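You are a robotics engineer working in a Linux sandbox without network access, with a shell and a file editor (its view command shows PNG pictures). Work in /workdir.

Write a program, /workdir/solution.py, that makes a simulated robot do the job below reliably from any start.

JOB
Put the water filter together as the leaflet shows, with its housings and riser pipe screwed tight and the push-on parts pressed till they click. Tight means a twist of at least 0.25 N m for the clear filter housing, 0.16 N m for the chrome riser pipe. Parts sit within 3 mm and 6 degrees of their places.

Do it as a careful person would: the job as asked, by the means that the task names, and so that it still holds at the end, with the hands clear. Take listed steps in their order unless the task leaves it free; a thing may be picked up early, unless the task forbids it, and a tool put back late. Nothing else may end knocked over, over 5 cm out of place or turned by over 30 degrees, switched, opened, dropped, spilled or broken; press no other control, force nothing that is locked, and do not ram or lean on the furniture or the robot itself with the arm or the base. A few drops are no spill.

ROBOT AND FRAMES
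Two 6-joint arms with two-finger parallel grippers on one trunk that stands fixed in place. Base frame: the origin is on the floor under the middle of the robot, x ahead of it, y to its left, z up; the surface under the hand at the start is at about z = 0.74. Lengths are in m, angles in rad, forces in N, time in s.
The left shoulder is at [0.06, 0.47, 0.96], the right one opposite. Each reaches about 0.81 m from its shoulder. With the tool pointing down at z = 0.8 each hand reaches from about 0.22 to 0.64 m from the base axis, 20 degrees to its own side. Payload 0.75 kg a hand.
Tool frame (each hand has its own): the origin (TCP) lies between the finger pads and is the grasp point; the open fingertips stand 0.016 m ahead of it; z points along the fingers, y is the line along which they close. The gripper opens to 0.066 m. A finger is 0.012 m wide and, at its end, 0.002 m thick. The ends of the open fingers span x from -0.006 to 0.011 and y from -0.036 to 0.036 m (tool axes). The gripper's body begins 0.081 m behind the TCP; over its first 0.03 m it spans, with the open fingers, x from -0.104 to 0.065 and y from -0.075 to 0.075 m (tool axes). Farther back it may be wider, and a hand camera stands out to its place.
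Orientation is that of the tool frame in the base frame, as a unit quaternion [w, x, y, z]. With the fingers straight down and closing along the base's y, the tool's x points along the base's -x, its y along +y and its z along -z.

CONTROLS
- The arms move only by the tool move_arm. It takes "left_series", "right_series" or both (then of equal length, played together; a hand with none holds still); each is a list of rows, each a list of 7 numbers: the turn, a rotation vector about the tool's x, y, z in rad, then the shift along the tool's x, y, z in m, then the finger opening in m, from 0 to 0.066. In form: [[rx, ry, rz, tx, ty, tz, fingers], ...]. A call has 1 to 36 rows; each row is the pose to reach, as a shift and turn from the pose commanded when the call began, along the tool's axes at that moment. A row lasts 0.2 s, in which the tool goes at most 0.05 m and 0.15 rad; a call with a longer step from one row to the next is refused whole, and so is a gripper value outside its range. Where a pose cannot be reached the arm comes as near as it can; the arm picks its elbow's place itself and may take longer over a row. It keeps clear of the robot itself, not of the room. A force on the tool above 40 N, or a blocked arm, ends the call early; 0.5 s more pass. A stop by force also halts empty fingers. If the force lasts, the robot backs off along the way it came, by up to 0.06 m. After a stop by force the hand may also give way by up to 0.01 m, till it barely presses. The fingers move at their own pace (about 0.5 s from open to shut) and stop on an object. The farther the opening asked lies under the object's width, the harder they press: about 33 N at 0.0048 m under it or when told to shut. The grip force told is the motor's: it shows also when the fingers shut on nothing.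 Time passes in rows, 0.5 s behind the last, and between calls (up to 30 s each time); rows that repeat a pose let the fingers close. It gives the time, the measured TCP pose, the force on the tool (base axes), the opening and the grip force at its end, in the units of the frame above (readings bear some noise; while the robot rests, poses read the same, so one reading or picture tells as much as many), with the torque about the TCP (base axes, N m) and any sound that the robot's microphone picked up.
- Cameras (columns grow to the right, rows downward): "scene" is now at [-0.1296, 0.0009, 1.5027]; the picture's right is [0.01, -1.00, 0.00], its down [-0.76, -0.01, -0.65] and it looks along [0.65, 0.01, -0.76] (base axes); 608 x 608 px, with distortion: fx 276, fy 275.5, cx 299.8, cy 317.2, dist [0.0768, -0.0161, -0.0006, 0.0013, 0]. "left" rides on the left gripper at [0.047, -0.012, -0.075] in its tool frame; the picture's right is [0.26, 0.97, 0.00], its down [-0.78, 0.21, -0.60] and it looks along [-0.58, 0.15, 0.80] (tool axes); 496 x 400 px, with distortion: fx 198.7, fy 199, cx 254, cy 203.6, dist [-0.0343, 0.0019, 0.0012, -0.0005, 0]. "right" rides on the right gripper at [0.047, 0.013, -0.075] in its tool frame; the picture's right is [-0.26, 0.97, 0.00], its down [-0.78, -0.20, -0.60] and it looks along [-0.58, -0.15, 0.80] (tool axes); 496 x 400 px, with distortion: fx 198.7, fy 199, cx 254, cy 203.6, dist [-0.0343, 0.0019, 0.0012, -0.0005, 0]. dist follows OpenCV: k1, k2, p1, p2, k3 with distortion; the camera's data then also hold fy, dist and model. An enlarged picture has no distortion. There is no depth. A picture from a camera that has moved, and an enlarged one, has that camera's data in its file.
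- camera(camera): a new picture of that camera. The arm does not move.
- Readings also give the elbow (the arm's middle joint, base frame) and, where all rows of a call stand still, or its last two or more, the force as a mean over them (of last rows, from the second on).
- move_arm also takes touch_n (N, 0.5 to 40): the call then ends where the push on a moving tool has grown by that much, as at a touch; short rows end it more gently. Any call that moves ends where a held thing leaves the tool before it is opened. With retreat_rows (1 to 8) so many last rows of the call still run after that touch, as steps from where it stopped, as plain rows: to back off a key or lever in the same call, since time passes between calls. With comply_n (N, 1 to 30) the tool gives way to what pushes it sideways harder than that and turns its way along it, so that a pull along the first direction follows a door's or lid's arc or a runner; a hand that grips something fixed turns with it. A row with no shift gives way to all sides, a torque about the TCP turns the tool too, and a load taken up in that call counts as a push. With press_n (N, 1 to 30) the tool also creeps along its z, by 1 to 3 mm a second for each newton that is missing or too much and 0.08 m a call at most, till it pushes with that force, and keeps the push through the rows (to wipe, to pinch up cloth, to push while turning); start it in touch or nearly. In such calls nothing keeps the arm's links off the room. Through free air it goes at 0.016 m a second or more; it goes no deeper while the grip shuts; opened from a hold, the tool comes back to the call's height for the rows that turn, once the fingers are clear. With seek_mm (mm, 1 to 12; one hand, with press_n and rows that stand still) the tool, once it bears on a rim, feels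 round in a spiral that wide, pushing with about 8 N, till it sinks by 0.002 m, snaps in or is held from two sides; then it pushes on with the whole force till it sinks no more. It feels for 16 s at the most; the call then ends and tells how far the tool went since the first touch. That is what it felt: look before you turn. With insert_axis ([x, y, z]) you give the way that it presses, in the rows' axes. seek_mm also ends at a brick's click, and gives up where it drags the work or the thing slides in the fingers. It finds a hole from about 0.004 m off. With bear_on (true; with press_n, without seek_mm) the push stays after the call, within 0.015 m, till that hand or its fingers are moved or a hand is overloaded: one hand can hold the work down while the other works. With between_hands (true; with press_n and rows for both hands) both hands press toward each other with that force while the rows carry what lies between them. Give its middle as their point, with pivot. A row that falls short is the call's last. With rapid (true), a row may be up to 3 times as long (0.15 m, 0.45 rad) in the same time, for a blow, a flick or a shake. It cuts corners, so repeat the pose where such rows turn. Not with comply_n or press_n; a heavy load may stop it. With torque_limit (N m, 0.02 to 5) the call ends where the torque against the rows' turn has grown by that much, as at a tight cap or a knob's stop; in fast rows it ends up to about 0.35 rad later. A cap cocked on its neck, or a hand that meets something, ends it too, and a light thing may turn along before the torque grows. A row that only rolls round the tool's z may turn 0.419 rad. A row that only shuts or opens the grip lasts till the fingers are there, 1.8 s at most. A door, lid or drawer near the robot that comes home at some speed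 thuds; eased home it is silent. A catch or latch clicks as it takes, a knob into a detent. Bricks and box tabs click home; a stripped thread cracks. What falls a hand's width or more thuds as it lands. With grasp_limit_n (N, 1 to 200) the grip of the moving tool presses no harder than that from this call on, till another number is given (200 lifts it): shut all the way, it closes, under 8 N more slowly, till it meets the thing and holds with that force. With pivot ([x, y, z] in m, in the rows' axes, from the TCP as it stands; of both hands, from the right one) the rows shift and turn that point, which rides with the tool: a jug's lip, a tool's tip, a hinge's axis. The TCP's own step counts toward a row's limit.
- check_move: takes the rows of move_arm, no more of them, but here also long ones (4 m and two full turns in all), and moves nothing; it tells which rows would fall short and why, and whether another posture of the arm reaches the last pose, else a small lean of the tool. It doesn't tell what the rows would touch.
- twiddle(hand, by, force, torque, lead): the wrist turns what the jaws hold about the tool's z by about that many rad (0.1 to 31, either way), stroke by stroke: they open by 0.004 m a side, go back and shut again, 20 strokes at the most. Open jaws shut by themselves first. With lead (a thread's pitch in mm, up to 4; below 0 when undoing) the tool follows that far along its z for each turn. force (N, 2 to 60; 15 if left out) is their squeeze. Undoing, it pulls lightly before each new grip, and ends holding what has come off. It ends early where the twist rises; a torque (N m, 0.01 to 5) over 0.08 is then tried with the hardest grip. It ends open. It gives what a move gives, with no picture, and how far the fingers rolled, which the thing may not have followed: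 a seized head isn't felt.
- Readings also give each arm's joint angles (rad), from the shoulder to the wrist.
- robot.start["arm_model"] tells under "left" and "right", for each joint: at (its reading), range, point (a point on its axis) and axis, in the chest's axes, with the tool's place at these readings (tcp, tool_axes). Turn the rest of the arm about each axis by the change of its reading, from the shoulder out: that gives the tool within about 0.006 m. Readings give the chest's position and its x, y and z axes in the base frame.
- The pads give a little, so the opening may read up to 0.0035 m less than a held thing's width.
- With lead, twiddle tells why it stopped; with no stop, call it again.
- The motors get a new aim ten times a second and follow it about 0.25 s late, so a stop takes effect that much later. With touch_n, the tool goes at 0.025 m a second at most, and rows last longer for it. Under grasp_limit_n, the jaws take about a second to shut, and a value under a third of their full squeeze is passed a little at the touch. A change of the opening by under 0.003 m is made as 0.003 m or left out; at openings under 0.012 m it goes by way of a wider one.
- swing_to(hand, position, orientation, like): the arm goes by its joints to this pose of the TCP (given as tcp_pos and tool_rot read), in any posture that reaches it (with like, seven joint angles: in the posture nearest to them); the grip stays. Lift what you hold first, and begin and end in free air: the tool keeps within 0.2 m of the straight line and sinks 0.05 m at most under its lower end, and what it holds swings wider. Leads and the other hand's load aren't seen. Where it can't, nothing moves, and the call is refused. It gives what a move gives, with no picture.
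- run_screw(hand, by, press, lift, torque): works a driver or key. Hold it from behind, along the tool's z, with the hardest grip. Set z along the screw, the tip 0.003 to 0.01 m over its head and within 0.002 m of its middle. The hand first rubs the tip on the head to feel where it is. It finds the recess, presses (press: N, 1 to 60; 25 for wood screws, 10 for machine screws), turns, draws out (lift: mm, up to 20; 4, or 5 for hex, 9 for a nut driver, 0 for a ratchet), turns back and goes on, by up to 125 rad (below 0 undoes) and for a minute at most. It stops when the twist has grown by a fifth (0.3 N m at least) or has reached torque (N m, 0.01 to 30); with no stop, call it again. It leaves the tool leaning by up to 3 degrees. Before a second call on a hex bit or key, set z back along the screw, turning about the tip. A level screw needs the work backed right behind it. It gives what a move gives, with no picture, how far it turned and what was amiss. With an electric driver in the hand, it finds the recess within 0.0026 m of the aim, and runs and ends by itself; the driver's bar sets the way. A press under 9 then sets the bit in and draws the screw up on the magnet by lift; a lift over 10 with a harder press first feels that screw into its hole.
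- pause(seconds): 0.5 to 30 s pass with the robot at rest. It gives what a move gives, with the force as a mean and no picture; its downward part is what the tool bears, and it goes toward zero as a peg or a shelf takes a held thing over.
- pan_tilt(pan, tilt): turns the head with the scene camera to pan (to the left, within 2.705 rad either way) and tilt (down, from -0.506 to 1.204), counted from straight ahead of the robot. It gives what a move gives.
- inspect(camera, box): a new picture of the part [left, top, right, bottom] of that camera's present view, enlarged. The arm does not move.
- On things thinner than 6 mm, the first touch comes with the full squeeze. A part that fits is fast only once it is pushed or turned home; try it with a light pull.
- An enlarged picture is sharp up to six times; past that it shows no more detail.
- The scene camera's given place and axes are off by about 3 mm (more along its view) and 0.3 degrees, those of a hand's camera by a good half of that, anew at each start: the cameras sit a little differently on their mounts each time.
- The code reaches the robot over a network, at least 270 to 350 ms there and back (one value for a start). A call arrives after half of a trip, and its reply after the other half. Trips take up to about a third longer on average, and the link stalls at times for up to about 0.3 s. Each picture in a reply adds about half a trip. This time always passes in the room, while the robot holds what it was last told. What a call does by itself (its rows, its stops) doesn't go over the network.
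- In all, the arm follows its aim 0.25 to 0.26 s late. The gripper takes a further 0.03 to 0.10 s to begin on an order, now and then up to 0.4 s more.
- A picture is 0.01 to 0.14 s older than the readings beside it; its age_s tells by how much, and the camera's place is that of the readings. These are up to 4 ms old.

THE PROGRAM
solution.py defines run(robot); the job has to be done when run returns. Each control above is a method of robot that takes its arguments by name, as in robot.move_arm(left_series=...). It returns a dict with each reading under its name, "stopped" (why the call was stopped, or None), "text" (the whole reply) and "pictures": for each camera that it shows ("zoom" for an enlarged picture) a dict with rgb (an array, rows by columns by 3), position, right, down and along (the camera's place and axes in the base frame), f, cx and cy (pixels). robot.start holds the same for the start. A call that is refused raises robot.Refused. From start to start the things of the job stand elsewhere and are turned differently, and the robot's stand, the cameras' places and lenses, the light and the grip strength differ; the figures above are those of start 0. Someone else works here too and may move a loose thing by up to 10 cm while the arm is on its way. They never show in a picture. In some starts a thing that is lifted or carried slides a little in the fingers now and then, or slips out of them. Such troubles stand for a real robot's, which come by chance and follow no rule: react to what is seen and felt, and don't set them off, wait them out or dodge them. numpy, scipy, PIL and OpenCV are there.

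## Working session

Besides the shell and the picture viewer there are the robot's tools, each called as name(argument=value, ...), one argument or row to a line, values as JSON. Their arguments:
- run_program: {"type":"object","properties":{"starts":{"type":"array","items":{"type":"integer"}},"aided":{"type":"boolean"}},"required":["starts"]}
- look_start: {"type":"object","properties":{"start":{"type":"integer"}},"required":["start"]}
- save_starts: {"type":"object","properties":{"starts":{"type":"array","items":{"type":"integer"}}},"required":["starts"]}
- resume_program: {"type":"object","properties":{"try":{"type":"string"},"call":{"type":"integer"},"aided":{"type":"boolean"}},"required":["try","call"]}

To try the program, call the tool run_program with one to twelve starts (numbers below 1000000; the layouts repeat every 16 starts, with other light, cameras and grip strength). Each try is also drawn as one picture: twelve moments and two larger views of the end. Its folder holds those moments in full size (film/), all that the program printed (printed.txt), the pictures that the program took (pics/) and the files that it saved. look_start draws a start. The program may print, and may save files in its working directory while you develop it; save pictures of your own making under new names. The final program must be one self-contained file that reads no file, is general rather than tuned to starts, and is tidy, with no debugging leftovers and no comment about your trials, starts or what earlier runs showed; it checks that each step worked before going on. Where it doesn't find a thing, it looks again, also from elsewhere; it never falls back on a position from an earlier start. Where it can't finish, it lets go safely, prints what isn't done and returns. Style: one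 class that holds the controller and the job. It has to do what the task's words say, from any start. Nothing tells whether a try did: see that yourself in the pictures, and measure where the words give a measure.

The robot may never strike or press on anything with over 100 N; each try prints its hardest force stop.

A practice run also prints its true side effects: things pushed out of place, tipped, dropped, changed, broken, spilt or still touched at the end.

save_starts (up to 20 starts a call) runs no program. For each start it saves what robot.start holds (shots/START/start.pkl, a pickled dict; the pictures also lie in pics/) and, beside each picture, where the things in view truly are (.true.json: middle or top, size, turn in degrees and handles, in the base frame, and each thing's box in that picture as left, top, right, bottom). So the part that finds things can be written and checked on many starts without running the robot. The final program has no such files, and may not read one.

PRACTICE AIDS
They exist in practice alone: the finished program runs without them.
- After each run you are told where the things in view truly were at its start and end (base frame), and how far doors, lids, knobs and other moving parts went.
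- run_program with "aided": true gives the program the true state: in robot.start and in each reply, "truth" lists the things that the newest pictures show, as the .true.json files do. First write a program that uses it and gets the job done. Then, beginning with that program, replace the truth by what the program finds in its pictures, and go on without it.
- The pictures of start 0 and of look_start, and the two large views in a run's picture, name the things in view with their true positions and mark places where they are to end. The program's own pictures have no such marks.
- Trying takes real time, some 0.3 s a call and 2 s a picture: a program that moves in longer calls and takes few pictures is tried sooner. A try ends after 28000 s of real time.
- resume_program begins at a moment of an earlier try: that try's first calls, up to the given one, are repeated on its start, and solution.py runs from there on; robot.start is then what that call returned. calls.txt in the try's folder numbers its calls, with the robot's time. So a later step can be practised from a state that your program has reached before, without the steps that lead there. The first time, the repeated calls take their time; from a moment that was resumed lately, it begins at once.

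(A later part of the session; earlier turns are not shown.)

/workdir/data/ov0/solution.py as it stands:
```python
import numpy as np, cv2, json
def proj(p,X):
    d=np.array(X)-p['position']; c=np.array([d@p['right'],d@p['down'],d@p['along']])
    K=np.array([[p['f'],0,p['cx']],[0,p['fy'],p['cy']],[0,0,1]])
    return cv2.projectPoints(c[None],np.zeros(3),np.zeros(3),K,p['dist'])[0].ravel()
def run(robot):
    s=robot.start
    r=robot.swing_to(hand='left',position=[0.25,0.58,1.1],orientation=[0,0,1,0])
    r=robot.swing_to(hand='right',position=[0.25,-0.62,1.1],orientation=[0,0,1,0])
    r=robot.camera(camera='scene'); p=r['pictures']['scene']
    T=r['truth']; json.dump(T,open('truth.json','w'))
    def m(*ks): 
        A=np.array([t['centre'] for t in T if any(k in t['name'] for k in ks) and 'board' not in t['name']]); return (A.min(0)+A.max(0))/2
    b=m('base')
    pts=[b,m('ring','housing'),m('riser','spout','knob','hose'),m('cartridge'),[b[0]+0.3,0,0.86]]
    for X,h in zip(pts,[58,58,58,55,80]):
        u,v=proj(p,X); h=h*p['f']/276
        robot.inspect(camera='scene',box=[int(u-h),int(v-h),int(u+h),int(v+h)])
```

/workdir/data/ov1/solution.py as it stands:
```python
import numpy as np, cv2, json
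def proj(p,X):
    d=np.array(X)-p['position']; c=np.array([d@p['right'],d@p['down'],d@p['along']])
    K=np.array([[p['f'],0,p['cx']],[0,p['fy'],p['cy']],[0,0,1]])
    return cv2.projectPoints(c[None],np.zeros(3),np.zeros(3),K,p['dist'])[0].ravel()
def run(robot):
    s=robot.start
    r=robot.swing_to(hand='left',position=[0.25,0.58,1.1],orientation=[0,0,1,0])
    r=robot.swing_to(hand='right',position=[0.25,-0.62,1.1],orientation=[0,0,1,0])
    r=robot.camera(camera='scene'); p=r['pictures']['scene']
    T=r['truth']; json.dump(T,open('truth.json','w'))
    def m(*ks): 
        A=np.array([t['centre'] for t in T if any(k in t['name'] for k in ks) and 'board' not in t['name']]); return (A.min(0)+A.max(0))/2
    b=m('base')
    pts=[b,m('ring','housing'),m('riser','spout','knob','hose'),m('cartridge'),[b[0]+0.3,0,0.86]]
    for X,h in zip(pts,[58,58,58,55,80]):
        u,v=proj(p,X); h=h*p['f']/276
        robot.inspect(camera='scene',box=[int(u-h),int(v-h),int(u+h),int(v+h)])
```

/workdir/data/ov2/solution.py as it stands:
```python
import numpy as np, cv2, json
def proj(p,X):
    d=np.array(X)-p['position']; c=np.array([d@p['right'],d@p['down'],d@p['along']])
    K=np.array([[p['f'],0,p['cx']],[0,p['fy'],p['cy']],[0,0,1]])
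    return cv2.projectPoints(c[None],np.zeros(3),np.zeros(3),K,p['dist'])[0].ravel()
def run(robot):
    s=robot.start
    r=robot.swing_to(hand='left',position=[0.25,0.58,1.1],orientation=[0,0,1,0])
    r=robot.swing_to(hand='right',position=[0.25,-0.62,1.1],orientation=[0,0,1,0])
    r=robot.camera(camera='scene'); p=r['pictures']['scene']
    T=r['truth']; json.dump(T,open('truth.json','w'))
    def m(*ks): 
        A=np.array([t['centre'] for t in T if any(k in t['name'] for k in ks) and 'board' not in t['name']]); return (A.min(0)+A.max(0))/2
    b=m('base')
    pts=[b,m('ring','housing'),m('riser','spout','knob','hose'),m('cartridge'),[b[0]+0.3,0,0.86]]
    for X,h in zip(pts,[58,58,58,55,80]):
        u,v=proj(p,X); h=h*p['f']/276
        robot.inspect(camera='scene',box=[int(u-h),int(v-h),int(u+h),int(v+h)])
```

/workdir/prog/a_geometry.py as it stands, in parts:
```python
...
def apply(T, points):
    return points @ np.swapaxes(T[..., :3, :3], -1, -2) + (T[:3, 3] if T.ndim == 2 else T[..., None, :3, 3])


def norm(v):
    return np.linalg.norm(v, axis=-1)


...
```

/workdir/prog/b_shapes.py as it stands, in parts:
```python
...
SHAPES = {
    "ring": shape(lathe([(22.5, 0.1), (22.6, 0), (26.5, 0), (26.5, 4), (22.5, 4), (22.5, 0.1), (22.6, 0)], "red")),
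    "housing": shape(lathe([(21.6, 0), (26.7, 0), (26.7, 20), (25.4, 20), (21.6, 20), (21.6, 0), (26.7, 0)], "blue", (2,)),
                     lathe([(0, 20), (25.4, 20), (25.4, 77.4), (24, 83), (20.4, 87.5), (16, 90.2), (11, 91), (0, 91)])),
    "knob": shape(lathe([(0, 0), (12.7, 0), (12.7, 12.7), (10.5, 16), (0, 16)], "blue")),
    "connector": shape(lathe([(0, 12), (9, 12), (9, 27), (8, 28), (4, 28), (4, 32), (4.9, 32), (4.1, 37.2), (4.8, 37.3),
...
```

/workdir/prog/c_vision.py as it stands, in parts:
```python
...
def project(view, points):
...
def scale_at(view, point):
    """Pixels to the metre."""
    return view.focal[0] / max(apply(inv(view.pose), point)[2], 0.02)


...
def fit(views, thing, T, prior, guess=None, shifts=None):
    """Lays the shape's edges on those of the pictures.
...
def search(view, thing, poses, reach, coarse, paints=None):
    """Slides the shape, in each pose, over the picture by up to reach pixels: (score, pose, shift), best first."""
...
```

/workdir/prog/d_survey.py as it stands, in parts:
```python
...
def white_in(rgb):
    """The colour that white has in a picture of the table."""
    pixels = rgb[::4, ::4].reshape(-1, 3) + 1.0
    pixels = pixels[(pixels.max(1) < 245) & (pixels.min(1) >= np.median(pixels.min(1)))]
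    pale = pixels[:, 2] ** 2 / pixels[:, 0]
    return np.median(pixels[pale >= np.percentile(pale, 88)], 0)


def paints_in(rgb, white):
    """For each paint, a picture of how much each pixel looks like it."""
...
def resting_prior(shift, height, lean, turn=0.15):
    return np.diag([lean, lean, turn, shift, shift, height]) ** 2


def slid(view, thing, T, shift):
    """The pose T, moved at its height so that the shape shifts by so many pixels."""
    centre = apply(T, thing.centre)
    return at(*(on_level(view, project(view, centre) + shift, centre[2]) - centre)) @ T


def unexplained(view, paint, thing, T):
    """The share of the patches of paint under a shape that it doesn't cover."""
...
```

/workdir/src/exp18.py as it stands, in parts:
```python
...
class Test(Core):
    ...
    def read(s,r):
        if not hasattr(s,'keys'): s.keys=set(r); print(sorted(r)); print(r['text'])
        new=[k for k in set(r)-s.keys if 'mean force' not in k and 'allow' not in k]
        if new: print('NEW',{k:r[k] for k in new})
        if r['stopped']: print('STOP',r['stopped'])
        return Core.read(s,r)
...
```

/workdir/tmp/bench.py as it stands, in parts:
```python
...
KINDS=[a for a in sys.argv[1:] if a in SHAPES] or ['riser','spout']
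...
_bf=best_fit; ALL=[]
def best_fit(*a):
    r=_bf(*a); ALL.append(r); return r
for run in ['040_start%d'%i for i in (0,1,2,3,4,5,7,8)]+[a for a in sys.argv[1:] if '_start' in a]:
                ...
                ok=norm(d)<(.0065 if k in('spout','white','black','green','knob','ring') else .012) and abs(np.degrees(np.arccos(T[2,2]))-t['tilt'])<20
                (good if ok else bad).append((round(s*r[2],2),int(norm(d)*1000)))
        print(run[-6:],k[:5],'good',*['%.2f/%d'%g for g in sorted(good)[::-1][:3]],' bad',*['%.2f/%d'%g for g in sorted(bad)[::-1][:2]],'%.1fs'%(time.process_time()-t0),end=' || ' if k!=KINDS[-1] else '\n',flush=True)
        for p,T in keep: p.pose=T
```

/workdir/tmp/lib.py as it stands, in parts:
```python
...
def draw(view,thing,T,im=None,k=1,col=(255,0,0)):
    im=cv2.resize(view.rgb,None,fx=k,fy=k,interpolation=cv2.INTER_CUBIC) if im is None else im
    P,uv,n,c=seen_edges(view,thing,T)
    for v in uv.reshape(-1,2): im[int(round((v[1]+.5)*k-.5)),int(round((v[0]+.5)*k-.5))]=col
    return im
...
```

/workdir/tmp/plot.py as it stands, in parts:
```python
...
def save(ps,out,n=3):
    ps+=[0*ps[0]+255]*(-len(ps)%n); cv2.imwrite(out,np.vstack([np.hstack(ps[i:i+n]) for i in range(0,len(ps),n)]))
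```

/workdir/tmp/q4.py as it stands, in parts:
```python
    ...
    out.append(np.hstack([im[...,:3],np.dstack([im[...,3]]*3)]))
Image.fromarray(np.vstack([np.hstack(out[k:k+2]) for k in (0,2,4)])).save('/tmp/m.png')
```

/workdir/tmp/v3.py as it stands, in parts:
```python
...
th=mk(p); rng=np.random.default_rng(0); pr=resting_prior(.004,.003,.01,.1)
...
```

```bash
cd /workdir; cat > tmp/b2.py <<'EOF'
src=open('/workdir/tmp/bench.py').read()
src=src.replace("r=_bf(*a); ALL.append(r); return r","r=_bf(*a); ALL.append(r); global A; A=a; return r")
src=src.replace("(good if ok else bad).append((round(s*r[2],2),int(norm(d)*1000)))","(good if ok else bad).append((round(s*r[2],2),int(norm(d)*1000))); REC.append((run,k,ok,s,T,[plan,v],P))")
REC=[]
src=src.replace("print(run[-6:]","(lambda *a,**k:0)(run[-6:]")
exec(src)
ims=[]
for run in sorted({r[0] for r in REC}):
    for k in KINDS:
        for ok in (True,False):
            L=[r for r in REC if r[:3]==(run,k,ok)]
            if not L: continue
            _,_,_,s,T,V,P=max(L,key=lambda r:r[3]); th=SHAPES[k]; o=[]
            for v in V:
                PP=P if v is V[0] else paints_in(v.rgb,WH(v)) if 0 else paints_in(v.rgb,white_in(v.rgb)); sc=scale_at(v,T[:3,3]); co=max(2,sc*.001)
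                f=fit([v],th,T,resting_prior(1e-5,1e-5,1e-4,1e-4)); e=search(v,th,[T],2*co,co); m=search(v,th,[T],2*co,co,PP)
                if not m: o.append('-'); continue
                o.append('q%.2f e%.2f p%.2f u%.2f'%(f.quality,e[0][0],m[0][0]-e[0][0],unexplained(v,PP['chrome'],th,slid(v,th,T,m[0][2]))))
                if run[-1] in '28' and (k=='riser' or ok):
                    im=draw(v,th,T,col=(255,0,255)); c=project(v,apply(T,th.centre)); z=240/(.14*sc); M=np.array([[z,0,120-z*c[0]],[0,z,120-z*c[1]]])
                    ims+=[cv2.warpAffine(im,M,(240,240))]+([cv2.warpAffine(np.dstack([PP['chrome']]*3),M,(240,240))] if v is V[1] else [])
            print(run[-1],k,'OK ' if ok else 'bad','%.2f'%s,' | '.join(o))
Image.fromarray(np.vstack([np.hstack(ims[k:k+6]) for k in range(0,len(ims)-5,6)])).save('/tmp/m.png')
EOF
python tmp/b2.py
```

```text
0 riser OK  1.81 q0.42 e0.46 p0.45 u0.00 | q0.48 e0.55 p0.15 u0.16
0 riser bad 0.88 q0.19 e0.23 p0.27 u0.05 | q0.20 e0.32 p0.11 u0.67
0 spout OK  1.55 q0.34 e0.40 p0.30 u0.00 | q0.48 e0.40 p0.17 u0.70
0 spout bad 1.15 q0.24 e0.35 p0.46 u0.15 | q0.24 e0.37 p0.05 u0.53
1 riser OK  1.42 q0.34 e0.43 p0.44 u0.00 | q0.22 e0.43 p0.14 u0.79
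1 riser bad 0.94 q0.23 e0.32 p0.19 u0.03 | q0.20 e0.32 p0.07 u0.81
1 spout OK  1.33 q0.28 e0.39 p0.25 u0.01 | q0.38 e0.43 p0.17 u0.74
1 spout bad 1.11 q0.33 e0.38 p0.21 u0.00 | q0.18 e0.26 p0.16 u0.82
2 riser OK  1.31 q0.26 e0.48 p0.25 u0.00 | q0.33 e0.46 p0.32 u0.61
2 riser bad 1.12 q0.25 e0.29 p0.43 u0.08 | q0.23 e0.28 p0.25 u0.37
2 spout OK  1.13 q0.24 e0.37 p0.43 u0.04 | q0.20 e0.30 p0.18 u0.86
2 spout bad 1.10 q0.21 e0.27 p0.50 u0.13 | q0.24 e0.30 p0.16 u0.88
3 riser OK  1.76 q0.36 e0.51 p0.45 u0.00 | q0.41 e0.44 p0.40 u0.00
3 riser bad 0.85 q0.20 e0.25 p0.23 u0.03 | q0.19 e0.26 p0.01 u0.76
3 spout OK  1.39 q0.30 e0.41 p0.30 u0.01 | q0.34 e0.41 p0.16 u0.73
3 spout bad 1.20 q0.21 e0.37 p0.50 u0.13 | q0.24 e0.28 p0.36 u0.10
4 riser OK  1.58 q0.35 e0.48 p0.46 u0.00 | q0.30 e0.37 p0.10 u0.07
4 riser bad 0.85 q0.20 e0.27 p0.30 u0.12 | q0.18 e0.25 p0.13 u0.72
4 spout OK  1.64 q0.39 e0.43 p0.39 u0.01 | q0.40 e0.42 p0.14 u0.69
4 spout bad 1.16 q0.28 e0.36 p0.42 u0.18 | q0.31 e0.32 p0.18 u0.66
5 riser OK  1.47 q0.22 e0.42 p0.34 u0.00 | q0.55 e0.51 p0.29 u0.28
5 riser bad 1.08 q0.23 e0.40 p0.29 u0.03 | q0.15 e0.09 p0.14 u0.85
5 spout OK  1.48 q0.38 e0.41 p0.35 u0.02 | q0.44 e0.41 p0.18 u0.68
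5 spout bad 1.15 q0.21 e0.39 p0.37 u0.08 | q0.23 e0.27 p0.15 u0.58
7 riser OK  1.45 q0.39 e0.45 p0.30 u0.00 | q0.29 e0.46 p0.30 u0.05
7 riser bad 0.07 q0.17 e0.18 p0.19 u0.65 | q0.18 e0.15 p0.12 u0.66
7 spout OK  1.34 q0.23 e0.36 p0.35 u0.01 | q0.37 e0.42 p0.24 u0.19
7 spout bad 1.12 q0.22 e0.36 p0.33 u0.02 | q0.19 e0.38 p0.08 u0.18
8 riser OK  1.60 q0.47 e0.43 p0.47 u0.00 | q0.22 e0.42 p0.40 u0.00
8 riser bad 0.90 q0.18 e0.24 p0.30 u0.04 | q0.21 e0.25 p0.14 u0.47
8 spout OK  1.22 q0.28 e0.35 p0.32 u0.01 | q0.26 e0.36 p0.22 u0.36
8 spout bad 1.07 q0.30 e0.32 p0.40 u0.21 | q0.24 e0.30 p0.35 u0.29
```

View /tmp/m.png

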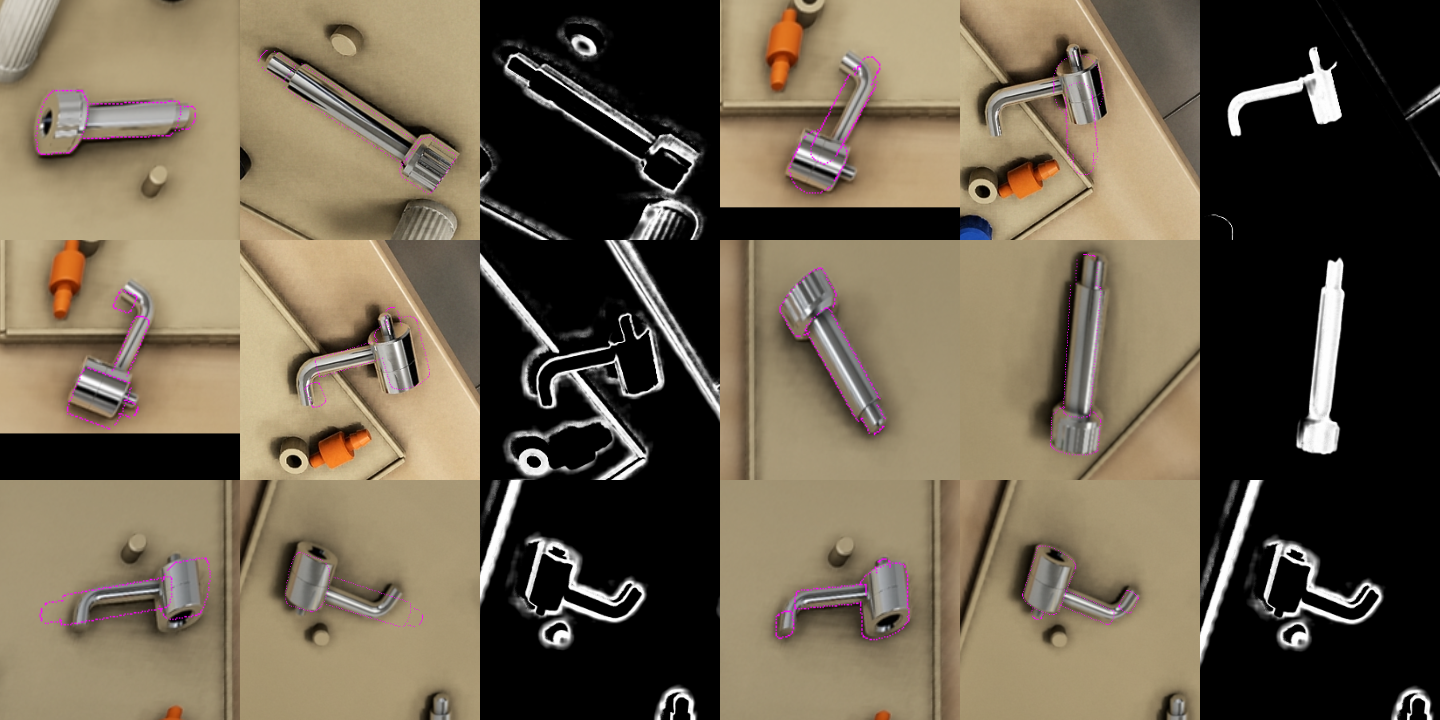

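```bash
cd /workdir; ls; wc -l prog/*.py; cat build.sh
```

```text
__pycache__
build.sh
cfg.json
data
mk.sh
pics
prog
runs
shots
solution.py
src
start0
tmp
tools.sh
   245 prog/a_geometry.py
   156 prog/b_shapes.py
   197 prog/c_vision.py
   209 prog/d_survey.py
   126 prog/e_grasps.py
   871 prog/f_job.py
   152 prog/z_dev.py
  1956 total
#!/bin/bash
# build.sh dev '{"until":"white"}' | build.sh final
cd /workdir
if [ "$1" = dev ]; then
  echo "${2:-{\}}" > cfg.json
  (echo "import os; os.environ['OMP_NUM_THREADS']=os.environ['OPENBLAS_NUM_THREADS']='1'"; cat prog/[a-f]_*.py prog/z_dev.py) > solution.py
else cat prog/[a-f]_*.py > solution.py; fi
python3 -m py_compile solution.py
```

```bash
cd /workdir; cat prog/a_geometry.py prog/b_shapes.py
```

```text
"""Assembles the water filter: rings, cartridges, housings, connector, riser, spout and knob.

Poses are 4 x 4 matrices in the robot's base frame. A part's own frame has its origin at the foot
of its axis and z up as it sits when fitted. The filter base has x from its socket to its stud.
"""
from contextlib import suppress
from functools import lru_cache, partial
from itertools import product
from types import SimpleNamespace

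import cv2
import numpy as np
from scipy.ndimage import gaussian_filter1d
from scipy.optimize import linprog
from scipy.spatial.transform import Rotation

PI = np.pi
UP = np.array([0, 0, 1.0])
TABLE = 0.74

# ---------------------------------------------------------------- poses


def spin(axis, angle):
    """Turn about the x (0), y (1) or z (2) axis, for any array of angles."""
    i, j = (axis + 1) % 3, (axis + 2) % 3
    T = np.zeros(np.shape(angle) + (4, 4)) + np.eye(4)
    T[..., i, i] = T[..., j, j] = np.cos(angle)
    T[..., j, i], T[..., i, j] = np.sin(angle), -np.sin(angle)
    return T


rx, ry, rz = (partial(spin, axis) for axis in range(3))


def at(x=0.0, y=0.0, z=0.0):
    T = np.zeros(np.broadcast(x, y, z).shape + (4, 4)) + np.eye(4)
    T[..., 0, 3], T[..., 1, 3], T[..., 2, 3] = x, y, z
    return T


def pose(R, p):
    T = at(*p)
    T[:3, :3] = Rotation.from_matrix(R).as_matrix()
    return T


def nudge(x):
    """The pose for a rotation vector and a shift."""
    T = at(*x[3:6])
    T[:3, :3] = Rotation.from_rotvec(x[:3]).as_matrix()
    return T


def size_of(T):
    """The rotation vector and the shift of a pose."""
    return np.concatenate([Rotation.from_matrix(T[..., :3, :3]).as_rotvec(), T[..., :3, 3]], -1)


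inv = np.linalg.inv


def apply(T, points):
    return points @ np.swapaxes(T[..., :3, :3], -1, -2) + (T[:3, 3] if T.ndim == 2 else T[..., None, :3, 3])


def norm(v):
    return np.linalg.norm(v, axis=-1)


def unit(v):
    return v / (norm(v)[..., None] + 1e-12)


def bearing(v):
    return np.arctan2(v[..., 1], v[..., 0])


def wrap(angle):
    return (angle + PI) % (2 * PI) - PI


def about(point, turn):
    """A turn, given in the base's axes, about a point."""
    return at(*point) @ turn @ at(*-point)


def between(A, B, step, turn=0.1):
    """Poses along the straight way from A to B, without A."""
    rotation, shift = size_of(B @ inv(A))[:3], B[:3, 3] - A[:3, 3]
    count = int(max(1, norm(shift) / step, norm(rotation) / turn)) + 1
    return np.array([about(A[:3, 3], nudge(np.r_[rotation, shift] * k / count)) @ A for k in range(1, count + 1)])


def strides(poses):
    """How many rows of a move each step from one pose to the next takes up."""
    steps = size_of(inv(poses[:-1]) @ poses[1:])
    return np.maximum(norm(steps[:, :3]) / 0.138, norm(steps[:, 3:]) / 0.045)


def over(value):
    return np.maximum(value, 0)


def grid(*axes):
    return np.stack(np.meshgrid(*axes, indexing="ij"), -1).reshape(-1, len(axes))


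def aim(heading, lean, roll=0.0):
    """Tool leaning from straight down toward heading. With roll 0 its camera is underneath."""
    return rz(heading) @ ry(PI - lean) @ rz(roll)


# ---------------------------------------------------------------- arms

HANDS = ("left", "right")
OTHER = {"left": "right", "right": "left"}
SIDE = {"left": -1, "right": 1}
SHOULDER = {"left": np.array([0.06, 0.47, 0.96]), "right": np.array([0.06, -0.47, 0.96])}
JOINT_LOW = np.array([-1.9, -1.75, 0.5, -2.95, 0.2, -2.97])
JOINT_HIGH = np.array([1.9, 1.19, 3.0, 2.95, 2.1, 2.97])
STIFFNESS = np.array([72, 255, 380, 100, 130, 10])
WIDE = 0.066


def links(hand, q):
    """Frames of the upper arm, the forearm, the wrist and the tool."""
    side = SIDE[hand]
    upper = at(*SHOULDER[hand]) @ rz(side * q[..., 0]) @ ry(q[..., 1])
    fore = upper @ at(0.06, 0, 0.3) @ ry(q[..., 2] - PI / 2)
    wrist = fore @ at(0.3) @ rx(side * q[..., 3]) @ ry(q[..., 4])
    return upper, fore, wrist, wrist @ rx(side * q[..., 5]) @ at(0.2) @ ry(PI / 2)


def forward(hand, q):
    return links(hand, q)[3]


def inverse(hand, T):
    """Joint angles with the elbow up and the wrist bent forward; NaN beyond the arm's length."""
    side = SIDE[hand]
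    wrist = T[..., :3, 3] - 0.2 * T[..., :3, 2] - SHOULDER[hand]
    upper, fore, slant = np.hypot(0.06, 0.3), 0.3, np.arctan2(0.06, 0.3)
    span = np.where(norm(wrist) < upper + fore, np.maximum(norm(wrist), 0.05), np.nan)
    shoulder = (np.arctan2(norm(wrist[..., :2]), wrist[..., 2]) - slant
                - np.arccos((upper ** 2 + span ** 2 - fore ** 2) / (2 * upper * span)))
    elbow = PI + slant - np.arccos((upper ** 2 + fore ** 2 - span ** 2) / (2 * upper * fore))
    M = ry(PI / 2 - shoulder - elbow) @ rz(-bearing(wrist)) @ T @ ry(-PI / 2)
    return np.stack([side * bearing(wrist), shoulder, elbow,
                     side * np.arctan2(M[..., 1, 0], -M[..., 2, 0]),
                     np.arccos(np.clip(M[..., 0, 0], -1, 1)),
                     side * np.arctan2(M[..., 0, 1], M[..., 0, 2])], -1)


def strain(q):
    """How awkward a posture is; infinite where the joints can't take it."""
    cost = (over(0.9 - q[..., 2]) * 4 + over(0.45 - q[..., 4]) * 5 + over(q[..., 4] - 1.8) * 3
            + over(abs(q[..., 3]) - 1.2) * 0.6 + over(abs(q[..., 5]) - 2.6) * 2 + over(q[..., 1] - 1.05) * 6)
    return np.where(((q > JOINT_LOW) & (q < JOINT_HIGH)).all(-1), cost, np.inf)


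def nearest_hand(point):
    return min(HANDS, key=lambda hand: norm(point - SHOULDER[hand]))


def skeleton(hand, q):
    """Points that lie within some centimetres of all of the forearm and the gripper."""
    _, fore, _, tool = links(hand, q)
    gripper = np.array([[0, 0, -20], [0, 0, -150], [0, 55, -85], [0, -55, -85], [-80, 0, -110], [40, 0, -80]]) / 1000
    return np.concatenate([apply(fore, grid([0, 0.1, 0.2, 0.3], [0], [0])), apply(tool, gripper)], -2)


def joint_axes(hand, q):
    upper, fore, wrist, tool = links(hand, q)
    side = SIDE[hand]
    axes = [side * UP, upper[:3, 1], fore[:3, 1], side * fore[:3, 0], wrist[:3, 1], side * wrist[:3, 0]]
    return np.array(axes), np.array([T[:3, 3] for T in (upper, upper, fore, wrist, wrist, wrist)]), tool


def jacobian(hand, q):
    """Turn and shift of the tool for each joint's turn."""
    axes, points, tool = joint_axes(hand, q)
    return np.vstack([axes.T, np.cross(axes, tool[:3, 3] - points).T])


def slack(hand, q):
    """By how much each joint's command has to lead it: against its load, and against friction."""
    axes, points, tool = joint_axes(hand, q)
    masses = [(0.8, points[1] + 0.75 * (points[2] - points[1]), 1),
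              (0.75, points[2] + 0.62 * (points[3] - points[2]), 2),
              (0.85, apply(tool, np.array([-0.01, 0, -0.115])), 5)]
    load = sum((axes * np.cross(centre - points, -9.81 * mass * UP)).sum(1) * (np.arange(6) <= last)
               for mass, centre, last in masses)
    sag = np.array([0, 4.2, 0, 0, 0, 0]) - np.array([0, 3.15, 1.7, 12, 12, 12]) * load
    friction = np.array([1.7, 7.4, 5, 4, 4.8, 2.8]) + np.array([0, 0.85, 0.6, 0, 0, 0]) * abs(load)
    return sag / 1000, friction / 1000


# The gripper's body as boxes in the tool frame (mm): x from, x to, half width in y, z from, z to.
GRIPPER = np.array([[-39, 31, 24, -100, -56], [-27, 27, 77, -98, -70], [25, 63, 25, -92, -66],
                    [-113, -35, 27, -132, -91], [-32, 32, 32, -215, -98]]) / 1000


def finger_section(z):
    """A finger's extent in x and its thickness at this place along the tool."""
    back = np.clip((0.016 - z) / 0.064, 0, 1)
    return -0.002 - 0.025 * back, 0.008 + 0.019 * back, np.minimum(0.002 + 0.0346 * back, 0.03)


def in_gripper(points, opening, margin):
    x, y, z = points[..., 0], abs(points[..., 1]), points[..., 2]
    low, high, thick = finger_section(z)
    hit = ((z < 0.016 + margin) & (z > -0.07) & (x > low - margin) & (x < high + margin)
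           & (y > opening / 2 - margin) & (y < opening / 2 + thick + margin))
    for x0, x1, half, z0, z1 in GRIPPER + 2 * margin * np.array([-1, 1, 1, -1, 1]):
        hit |= (x > x0) & (x < x1) & (y < half) & (z > z0) & (z < z1)
    return hit


def finger_points(play):
    """Points of the shut fingers and of the room that they take when opened by play."""
    points = []
    for z in np.array([16, 11, 4, -4, -13, -24, -36, -48, -60]) / 1000:
        low, high, thick = finger_section(z)
        ys = np.array([1e-6, (play / 2 + thick) / 2, play / 2 + thick])
        points.append(grid(np.linspace(low, high, 3), np.r_[ys, -ys], [z]))
    return np.concatenate(points)


def body_points():
    points = []
    for x0, x1, half, z0, z1 in GRIPPER:
        low, high = np.array([x0, -half, z0]), np.array([x1, half, z1])
        box = grid(*[np.linspace(a, b, int((b - a) / 0.028) + 2) for a, b in zip(low, high)])
        points.append(box[(np.isclose(box, low) | np.isclose(box, high)).any(1)])
    return np.concatenate(points)


PLAY = 0.012
FINGERS, BODY = finger_points(PLAY), body_points()
FOREARM = grid(np.linspace(0.05, 0.33, 9), [-0.035, 0, 0.035], [-0.035, 0.035])


def fingers_at(width):
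    return FINGERS + np.sign(FINGERS) * [0, 0.5, 0] * np.asarray(width)[..., None, None]


# ---------------------------------------------------------------- shapes

QUARTERS = (np.arange(4) + 0.5) / 4
RAY = np.r_[np.arange(1, 8), np.geomspace(8, 130, 22)][:, None, None] / 1000


def circle(angle):
    return np.stack([np.cos(angle), np.sin(angle), 0 * angle], -1)


def lathe(profile, colour=None, creases=(), place=np.eye(4)):
    """A turned piece. profile: radius and height in mm, from its foot round the outside to its top."""
    corners = np.array(profile, float) / 1000
    sides = np.diff(corners, axis=0)
    foot = corners[:, 1].min() - 0.001
    section = np.zeros((int((corners[:, 1].max() - foot) * 4000) + 5, int(corners[:, 0].max() * 4000) + 5), np.uint8)
    cv2.fillPoly(section, [np.round((corners - [0, foot]) * 4000).astype(np.int32)], 1)
    skin = [r * circle(np.linspace(0, 2 * PI, int(r * 3500) + 2)) + z * UP
            for a, b in zip(corners, corners[1:]) for r, z in np.linspace(a, b, int(norm(b - a) / 0.0018) + 2)]
    return SimpleNamespace(corners=corners, lengths=norm(sides), normals=unit(sides[:, ::-1] * [1, -1]), foot=foot,
                           section=cv2.erode(section, np.ones((3, 3))) > 0, creases=creases, colour=colour,
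                           place=place, skin=np.concatenate(skin), outline=lathe_outline)


def slab(half_x, half_y, height, radius=0, colour=None, place=np.eye(4)):
    """The top of a box whose edges are rounded by radius (mm)."""
    size = np.array([half_x, half_y, height, radius]) / 1000
    skin = grid(*[np.linspace(-half, half, int(half / 0.001) + 2) for half in size[:2]], [size[2]])
    return SimpleNamespace(size=size, section=None, colour=colour, place=place, skin=skin, outline=slab_outline)


def moved(piece, T):
    return SimpleNamespace(**{**vars(piece), "place": T @ piece.place})


def shape(*pieces, extras=()):
    """Pieces are seen and solid; extras are only solid."""
    skins = [apply(piece.place, piece.skin) for piece in (*pieces, *extras)]
    skin = np.concatenate(skins).astype(np.float32)
    painted = np.concatenate([points for piece, points in zip(pieces, skins) if piece.colour])
    _, spread = np.unique(np.round(skin / 0.005).astype(int) @ [1, 1000, 1000000], return_index=True)
    centre = (skin.min(0) + skin.max(0)).astype(float) / 2
    return SimpleNamespace(pieces=pieces, skin=skin, hull=skin[spread], foot=skins[0], colour=pieces[0].colour,
                           painted=np.random.default_rng(0).permutation(painted)[:240], centre=centre,
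                           radius=norm(skin - centre).max())


def lathe_outline(piece, eye):
    """Short runs of four points along the edges: points, tangents, outward directions, is it a contour."""
    corners, normals, runs = piece.corners, piece.normals, []
    for k in range(1, len(corners) - 1):
        count = max(8, round(corners[k, 0] * 2 * PI / 0.006))
        out = circle((np.arange(count)[:, None] + QUARTERS) * 2 * PI / count)
        points = corners[k, 0] * out + corners[k, 1] * UP
        view = eye - points.mean(1)
        before, after = (r * (out.mean(1) * view).sum(1) + z * view[:, 2] for r, z in normals[k - 1:k + 1])
        convex = normals[k - 1, 0] * normals[k, 1] > normals[k - 1, 1] * normals[k, 0]
        contour = (before * after < 0) & convex
        seen = contour | ((before > 0) & (after > 0) & (k in piece.creases))
        r, z = normals[k - 1] + normals[k]
        tangent = out[..., [1, 0, 2]] * [-1, 1, 0]
        runs.append((points[seen], tangent[seen], (r * out + z * UP)[seen], contour[seen]))
    for k, (r, z) in enumerate(normals):
        count = round(piece.lengths[k] / 0.005)
        graze = (corners[k, 0] - z * (eye[2] - corners[k, 1]) / max(r, 0.3)) / max(norm(eye[:2]), 1e-6)
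        if count and r > 0.3 and abs(graze) < 0.98:
            steps = ((np.arange(count)[:, None] + QUARTERS) / count)[..., None]
            along = corners[k] + steps * (corners[k + 1] - corners[k])
            for out in circle(bearing(eye) + np.arccos(graze) * np.array([-1, 1])):
                points = along[..., :1] * out + along[..., 1:] * UP
                runs.append((points, 0 * points + r * UP - z * out, 0 * points + r * out + z * UP, np.ones(count, bool)))
    return runs


def slab_outline(piece, eye):
    half_x, half_y, height, radius = piece.size
    runs = []
    for k, out in enumerate(circle(np.arange(4) * PI / 2)):
        half, reach = (half_x, half_y) if k % 2 else (half_y, half_x)
        along, count = np.cross(UP, out), int(half / 0.0032)
        middle = out * (reach - radius) + (height - radius) * UP
        view = eye - middle - along * ((eye - middle) @ along)
        across = unit(np.cross(along, view))
        graze = radius / norm(view) * unit(view) + across * np.sign(across @ out)
        if graze[2] > 0 or radius == 0:
            steps = ((np.arange(count)[:, None] + QUARTERS) / count * 2 - 1)[..., None]
            points = middle + radius * graze + along * steps * (half - 0.005)
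            runs.append((points, 0 * points + along, 0 * points + graze, np.ones(count, bool)))
    return runs


def within(thing, points):
    """Which points, given in the shape's frame, lie in its turned pieces."""
    hit = np.zeros(points.shape[:-1], bool)
    for piece in thing.pieces:
        if piece.section is not None:
            local = apply(inv(piece.place), points)
            rows, columns = piece.section.shape
            hit |= piece.section[np.clip(np.rint((local[..., 2] - piece.foot) * 4000).astype(int), 0, rows - 1),
                                 np.minimum(np.rint(norm(local[..., :2]) * 4000).astype(int), columns - 1)]
    return hit


def facing(thing, points, eye):
    return ~within(thing, points + RAY * unit(eye - points)).any(0)


def outline(thing, eye):
    runs = []
    for piece in thing.pieces:
        R = piece.place[:3, :3].T
        runs += [(points @ R + piece.place[:3, 3], tangents @ R, outward @ R, contour)
                 for points, tangents, outward, contour in piece.outline(piece, apply(inv(piece.place), eye))]
    runs = [np.concatenate(column) for column in zip(*runs)]
    seen = facing(thing, runs[0][:, 1:3].mean(1), eye)
    return [column[seen] for column in runs]


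BOSS = [(0, 31), (21.3, 31), (21.3, 42), (19, 43.8), (17.16, 43.8), (17.16, 32), (4.96, 32), (4.96, 46), (3, 48), (0, 48)]
BOSS_X, SOCKET_X, STUD_X = (-0.078, 0.0, 0.078), -0.136, 0.138
BASE = shape(slab(158, 45.22, 32.1, 7.7, "white"),
             *[lathe(BOSS, None, (4, 7), at(x)) for x in BOSS_X],
             lathe([(0, 31), (9.9, 31), (9.9, 44), (6.5, 44), (4.42, 42.2), (4.42, 33), (0, 33)], None, (4,), at(SOCKET_X)),
             lathe([(0, 31), (5.1, 31), (5.1, 40), (3.5, 41.7), (0, 41.7)], None, (), at(STUD_X)))
BOARD_RIM = [slab(150, 1.5, 11, place=at(y=y)) for y in (-0.1185, 0.1185)] + \
            [slab(1.5, 120, 11, place=at(x)) for x in (-0.1485, 0.1485)]
GREEN_BOARD = shape(slab(150, 120, 8, 0, "mint"), *[slab(2, 110, 15, place=at(x)) for x in (-0.085, -0.055)], extras=BOARD_RIM)
BEIGE_BOARD = shape(slab(150, 120, 8, 0, "beige"),
                    lathe([(0, 8), (5, 8), (5, 17), (4, 18), (0, 18)], None, (3,), at(-0.01, -0.06)),
                    lathe([(0, 8), (9, 8), (9, 22), (4.5, 22), (4.5, 9), (0, 9)], None, (2, 3), at(-0.1, 0.07)), extras=BOARD_RIM)
LEAFLET = shape(slab(153, 210, 2, 0, "white", ry(-PI / 3) @ at(0.153)), extras=[slab(97, 210, 3, place=at(0.097))])


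def cartridge(colour):
    return shape(lathe([(5.2, 0), (15, 0), (15, 6), (14.3, 6.5), (14.3, 73.5), (15, 74), (15, 80), (7, 80), (5.2, 78),
                        (5.2, 0)], colour, (6, 7)))


# In the order in which they are looked for: the plainest colours first.
SHAPES = {
    "ring": shape(lathe([(22.5, 0.1), (22.6, 0), (26.5, 0), (26.5, 4), (22.5, 4), (22.5, 0.1), (22.6, 0)], "red")),
    "housing": shape(lathe([(21.6, 0), (26.7, 0), (26.7, 20), (25.4, 20), (21.6, 20), (21.6, 0), (26.7, 0)], "blue", (2,)),
                     lathe([(0, 20), (25.4, 20), (25.4, 77.4), (24, 83), (20.4, 87.5), (16, 90.2), (11, 91), (0, 91)])),
    "knob": shape(lathe([(0, 0), (12.7, 0), (12.7, 12.7), (10.5, 16), (0, 16)], "blue")),
    "connector": shape(lathe([(0, 12), (9, 12), (9, 27), (8, 28), (4, 28), (4, 32), (4.9, 32), (4.1, 37.2), (4.8, 37.3),
                              (3.5, 43), (0, 43)], "orange", (1,)),
                       lathe([(0, 0), (2.3, 0), (4, 1.8), (4, 12), (0, 12)], "orange")),
    "green": cartridge("green"), "black": cartridge("black"), "white": cartridge("white"),
    "riser": shape(lathe([(0, 0), (13.8, 0), (13.8, 15), (11, 18), (0, 18)], "chrome"),
                   lathe([(0, 18), (7.5, 18), (7.5, 76), (5, 76), (5, 86.3), (3.3, 88), (0, 88)], "chrome")),
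    "spout": shape(lathe([(0, 0), (12, 0), (12, 27.5), (3.5, 27.5), (3.5, 35.5), (2.3, 36.7), (0, 36.7)], "chrome"),
                   lathe([(0, 11), (4.5, 11), (4.5, 48), (0, 48)], "chrome", (), at(z=0.0195) @ rx(PI / 2 - 0.06)),
                   lathe([(0, 4.7), (4.5, 4.7), (4.5, 14.3), (0, 14.3)], "chrome", (), at(y=-0.0552))),
}
```

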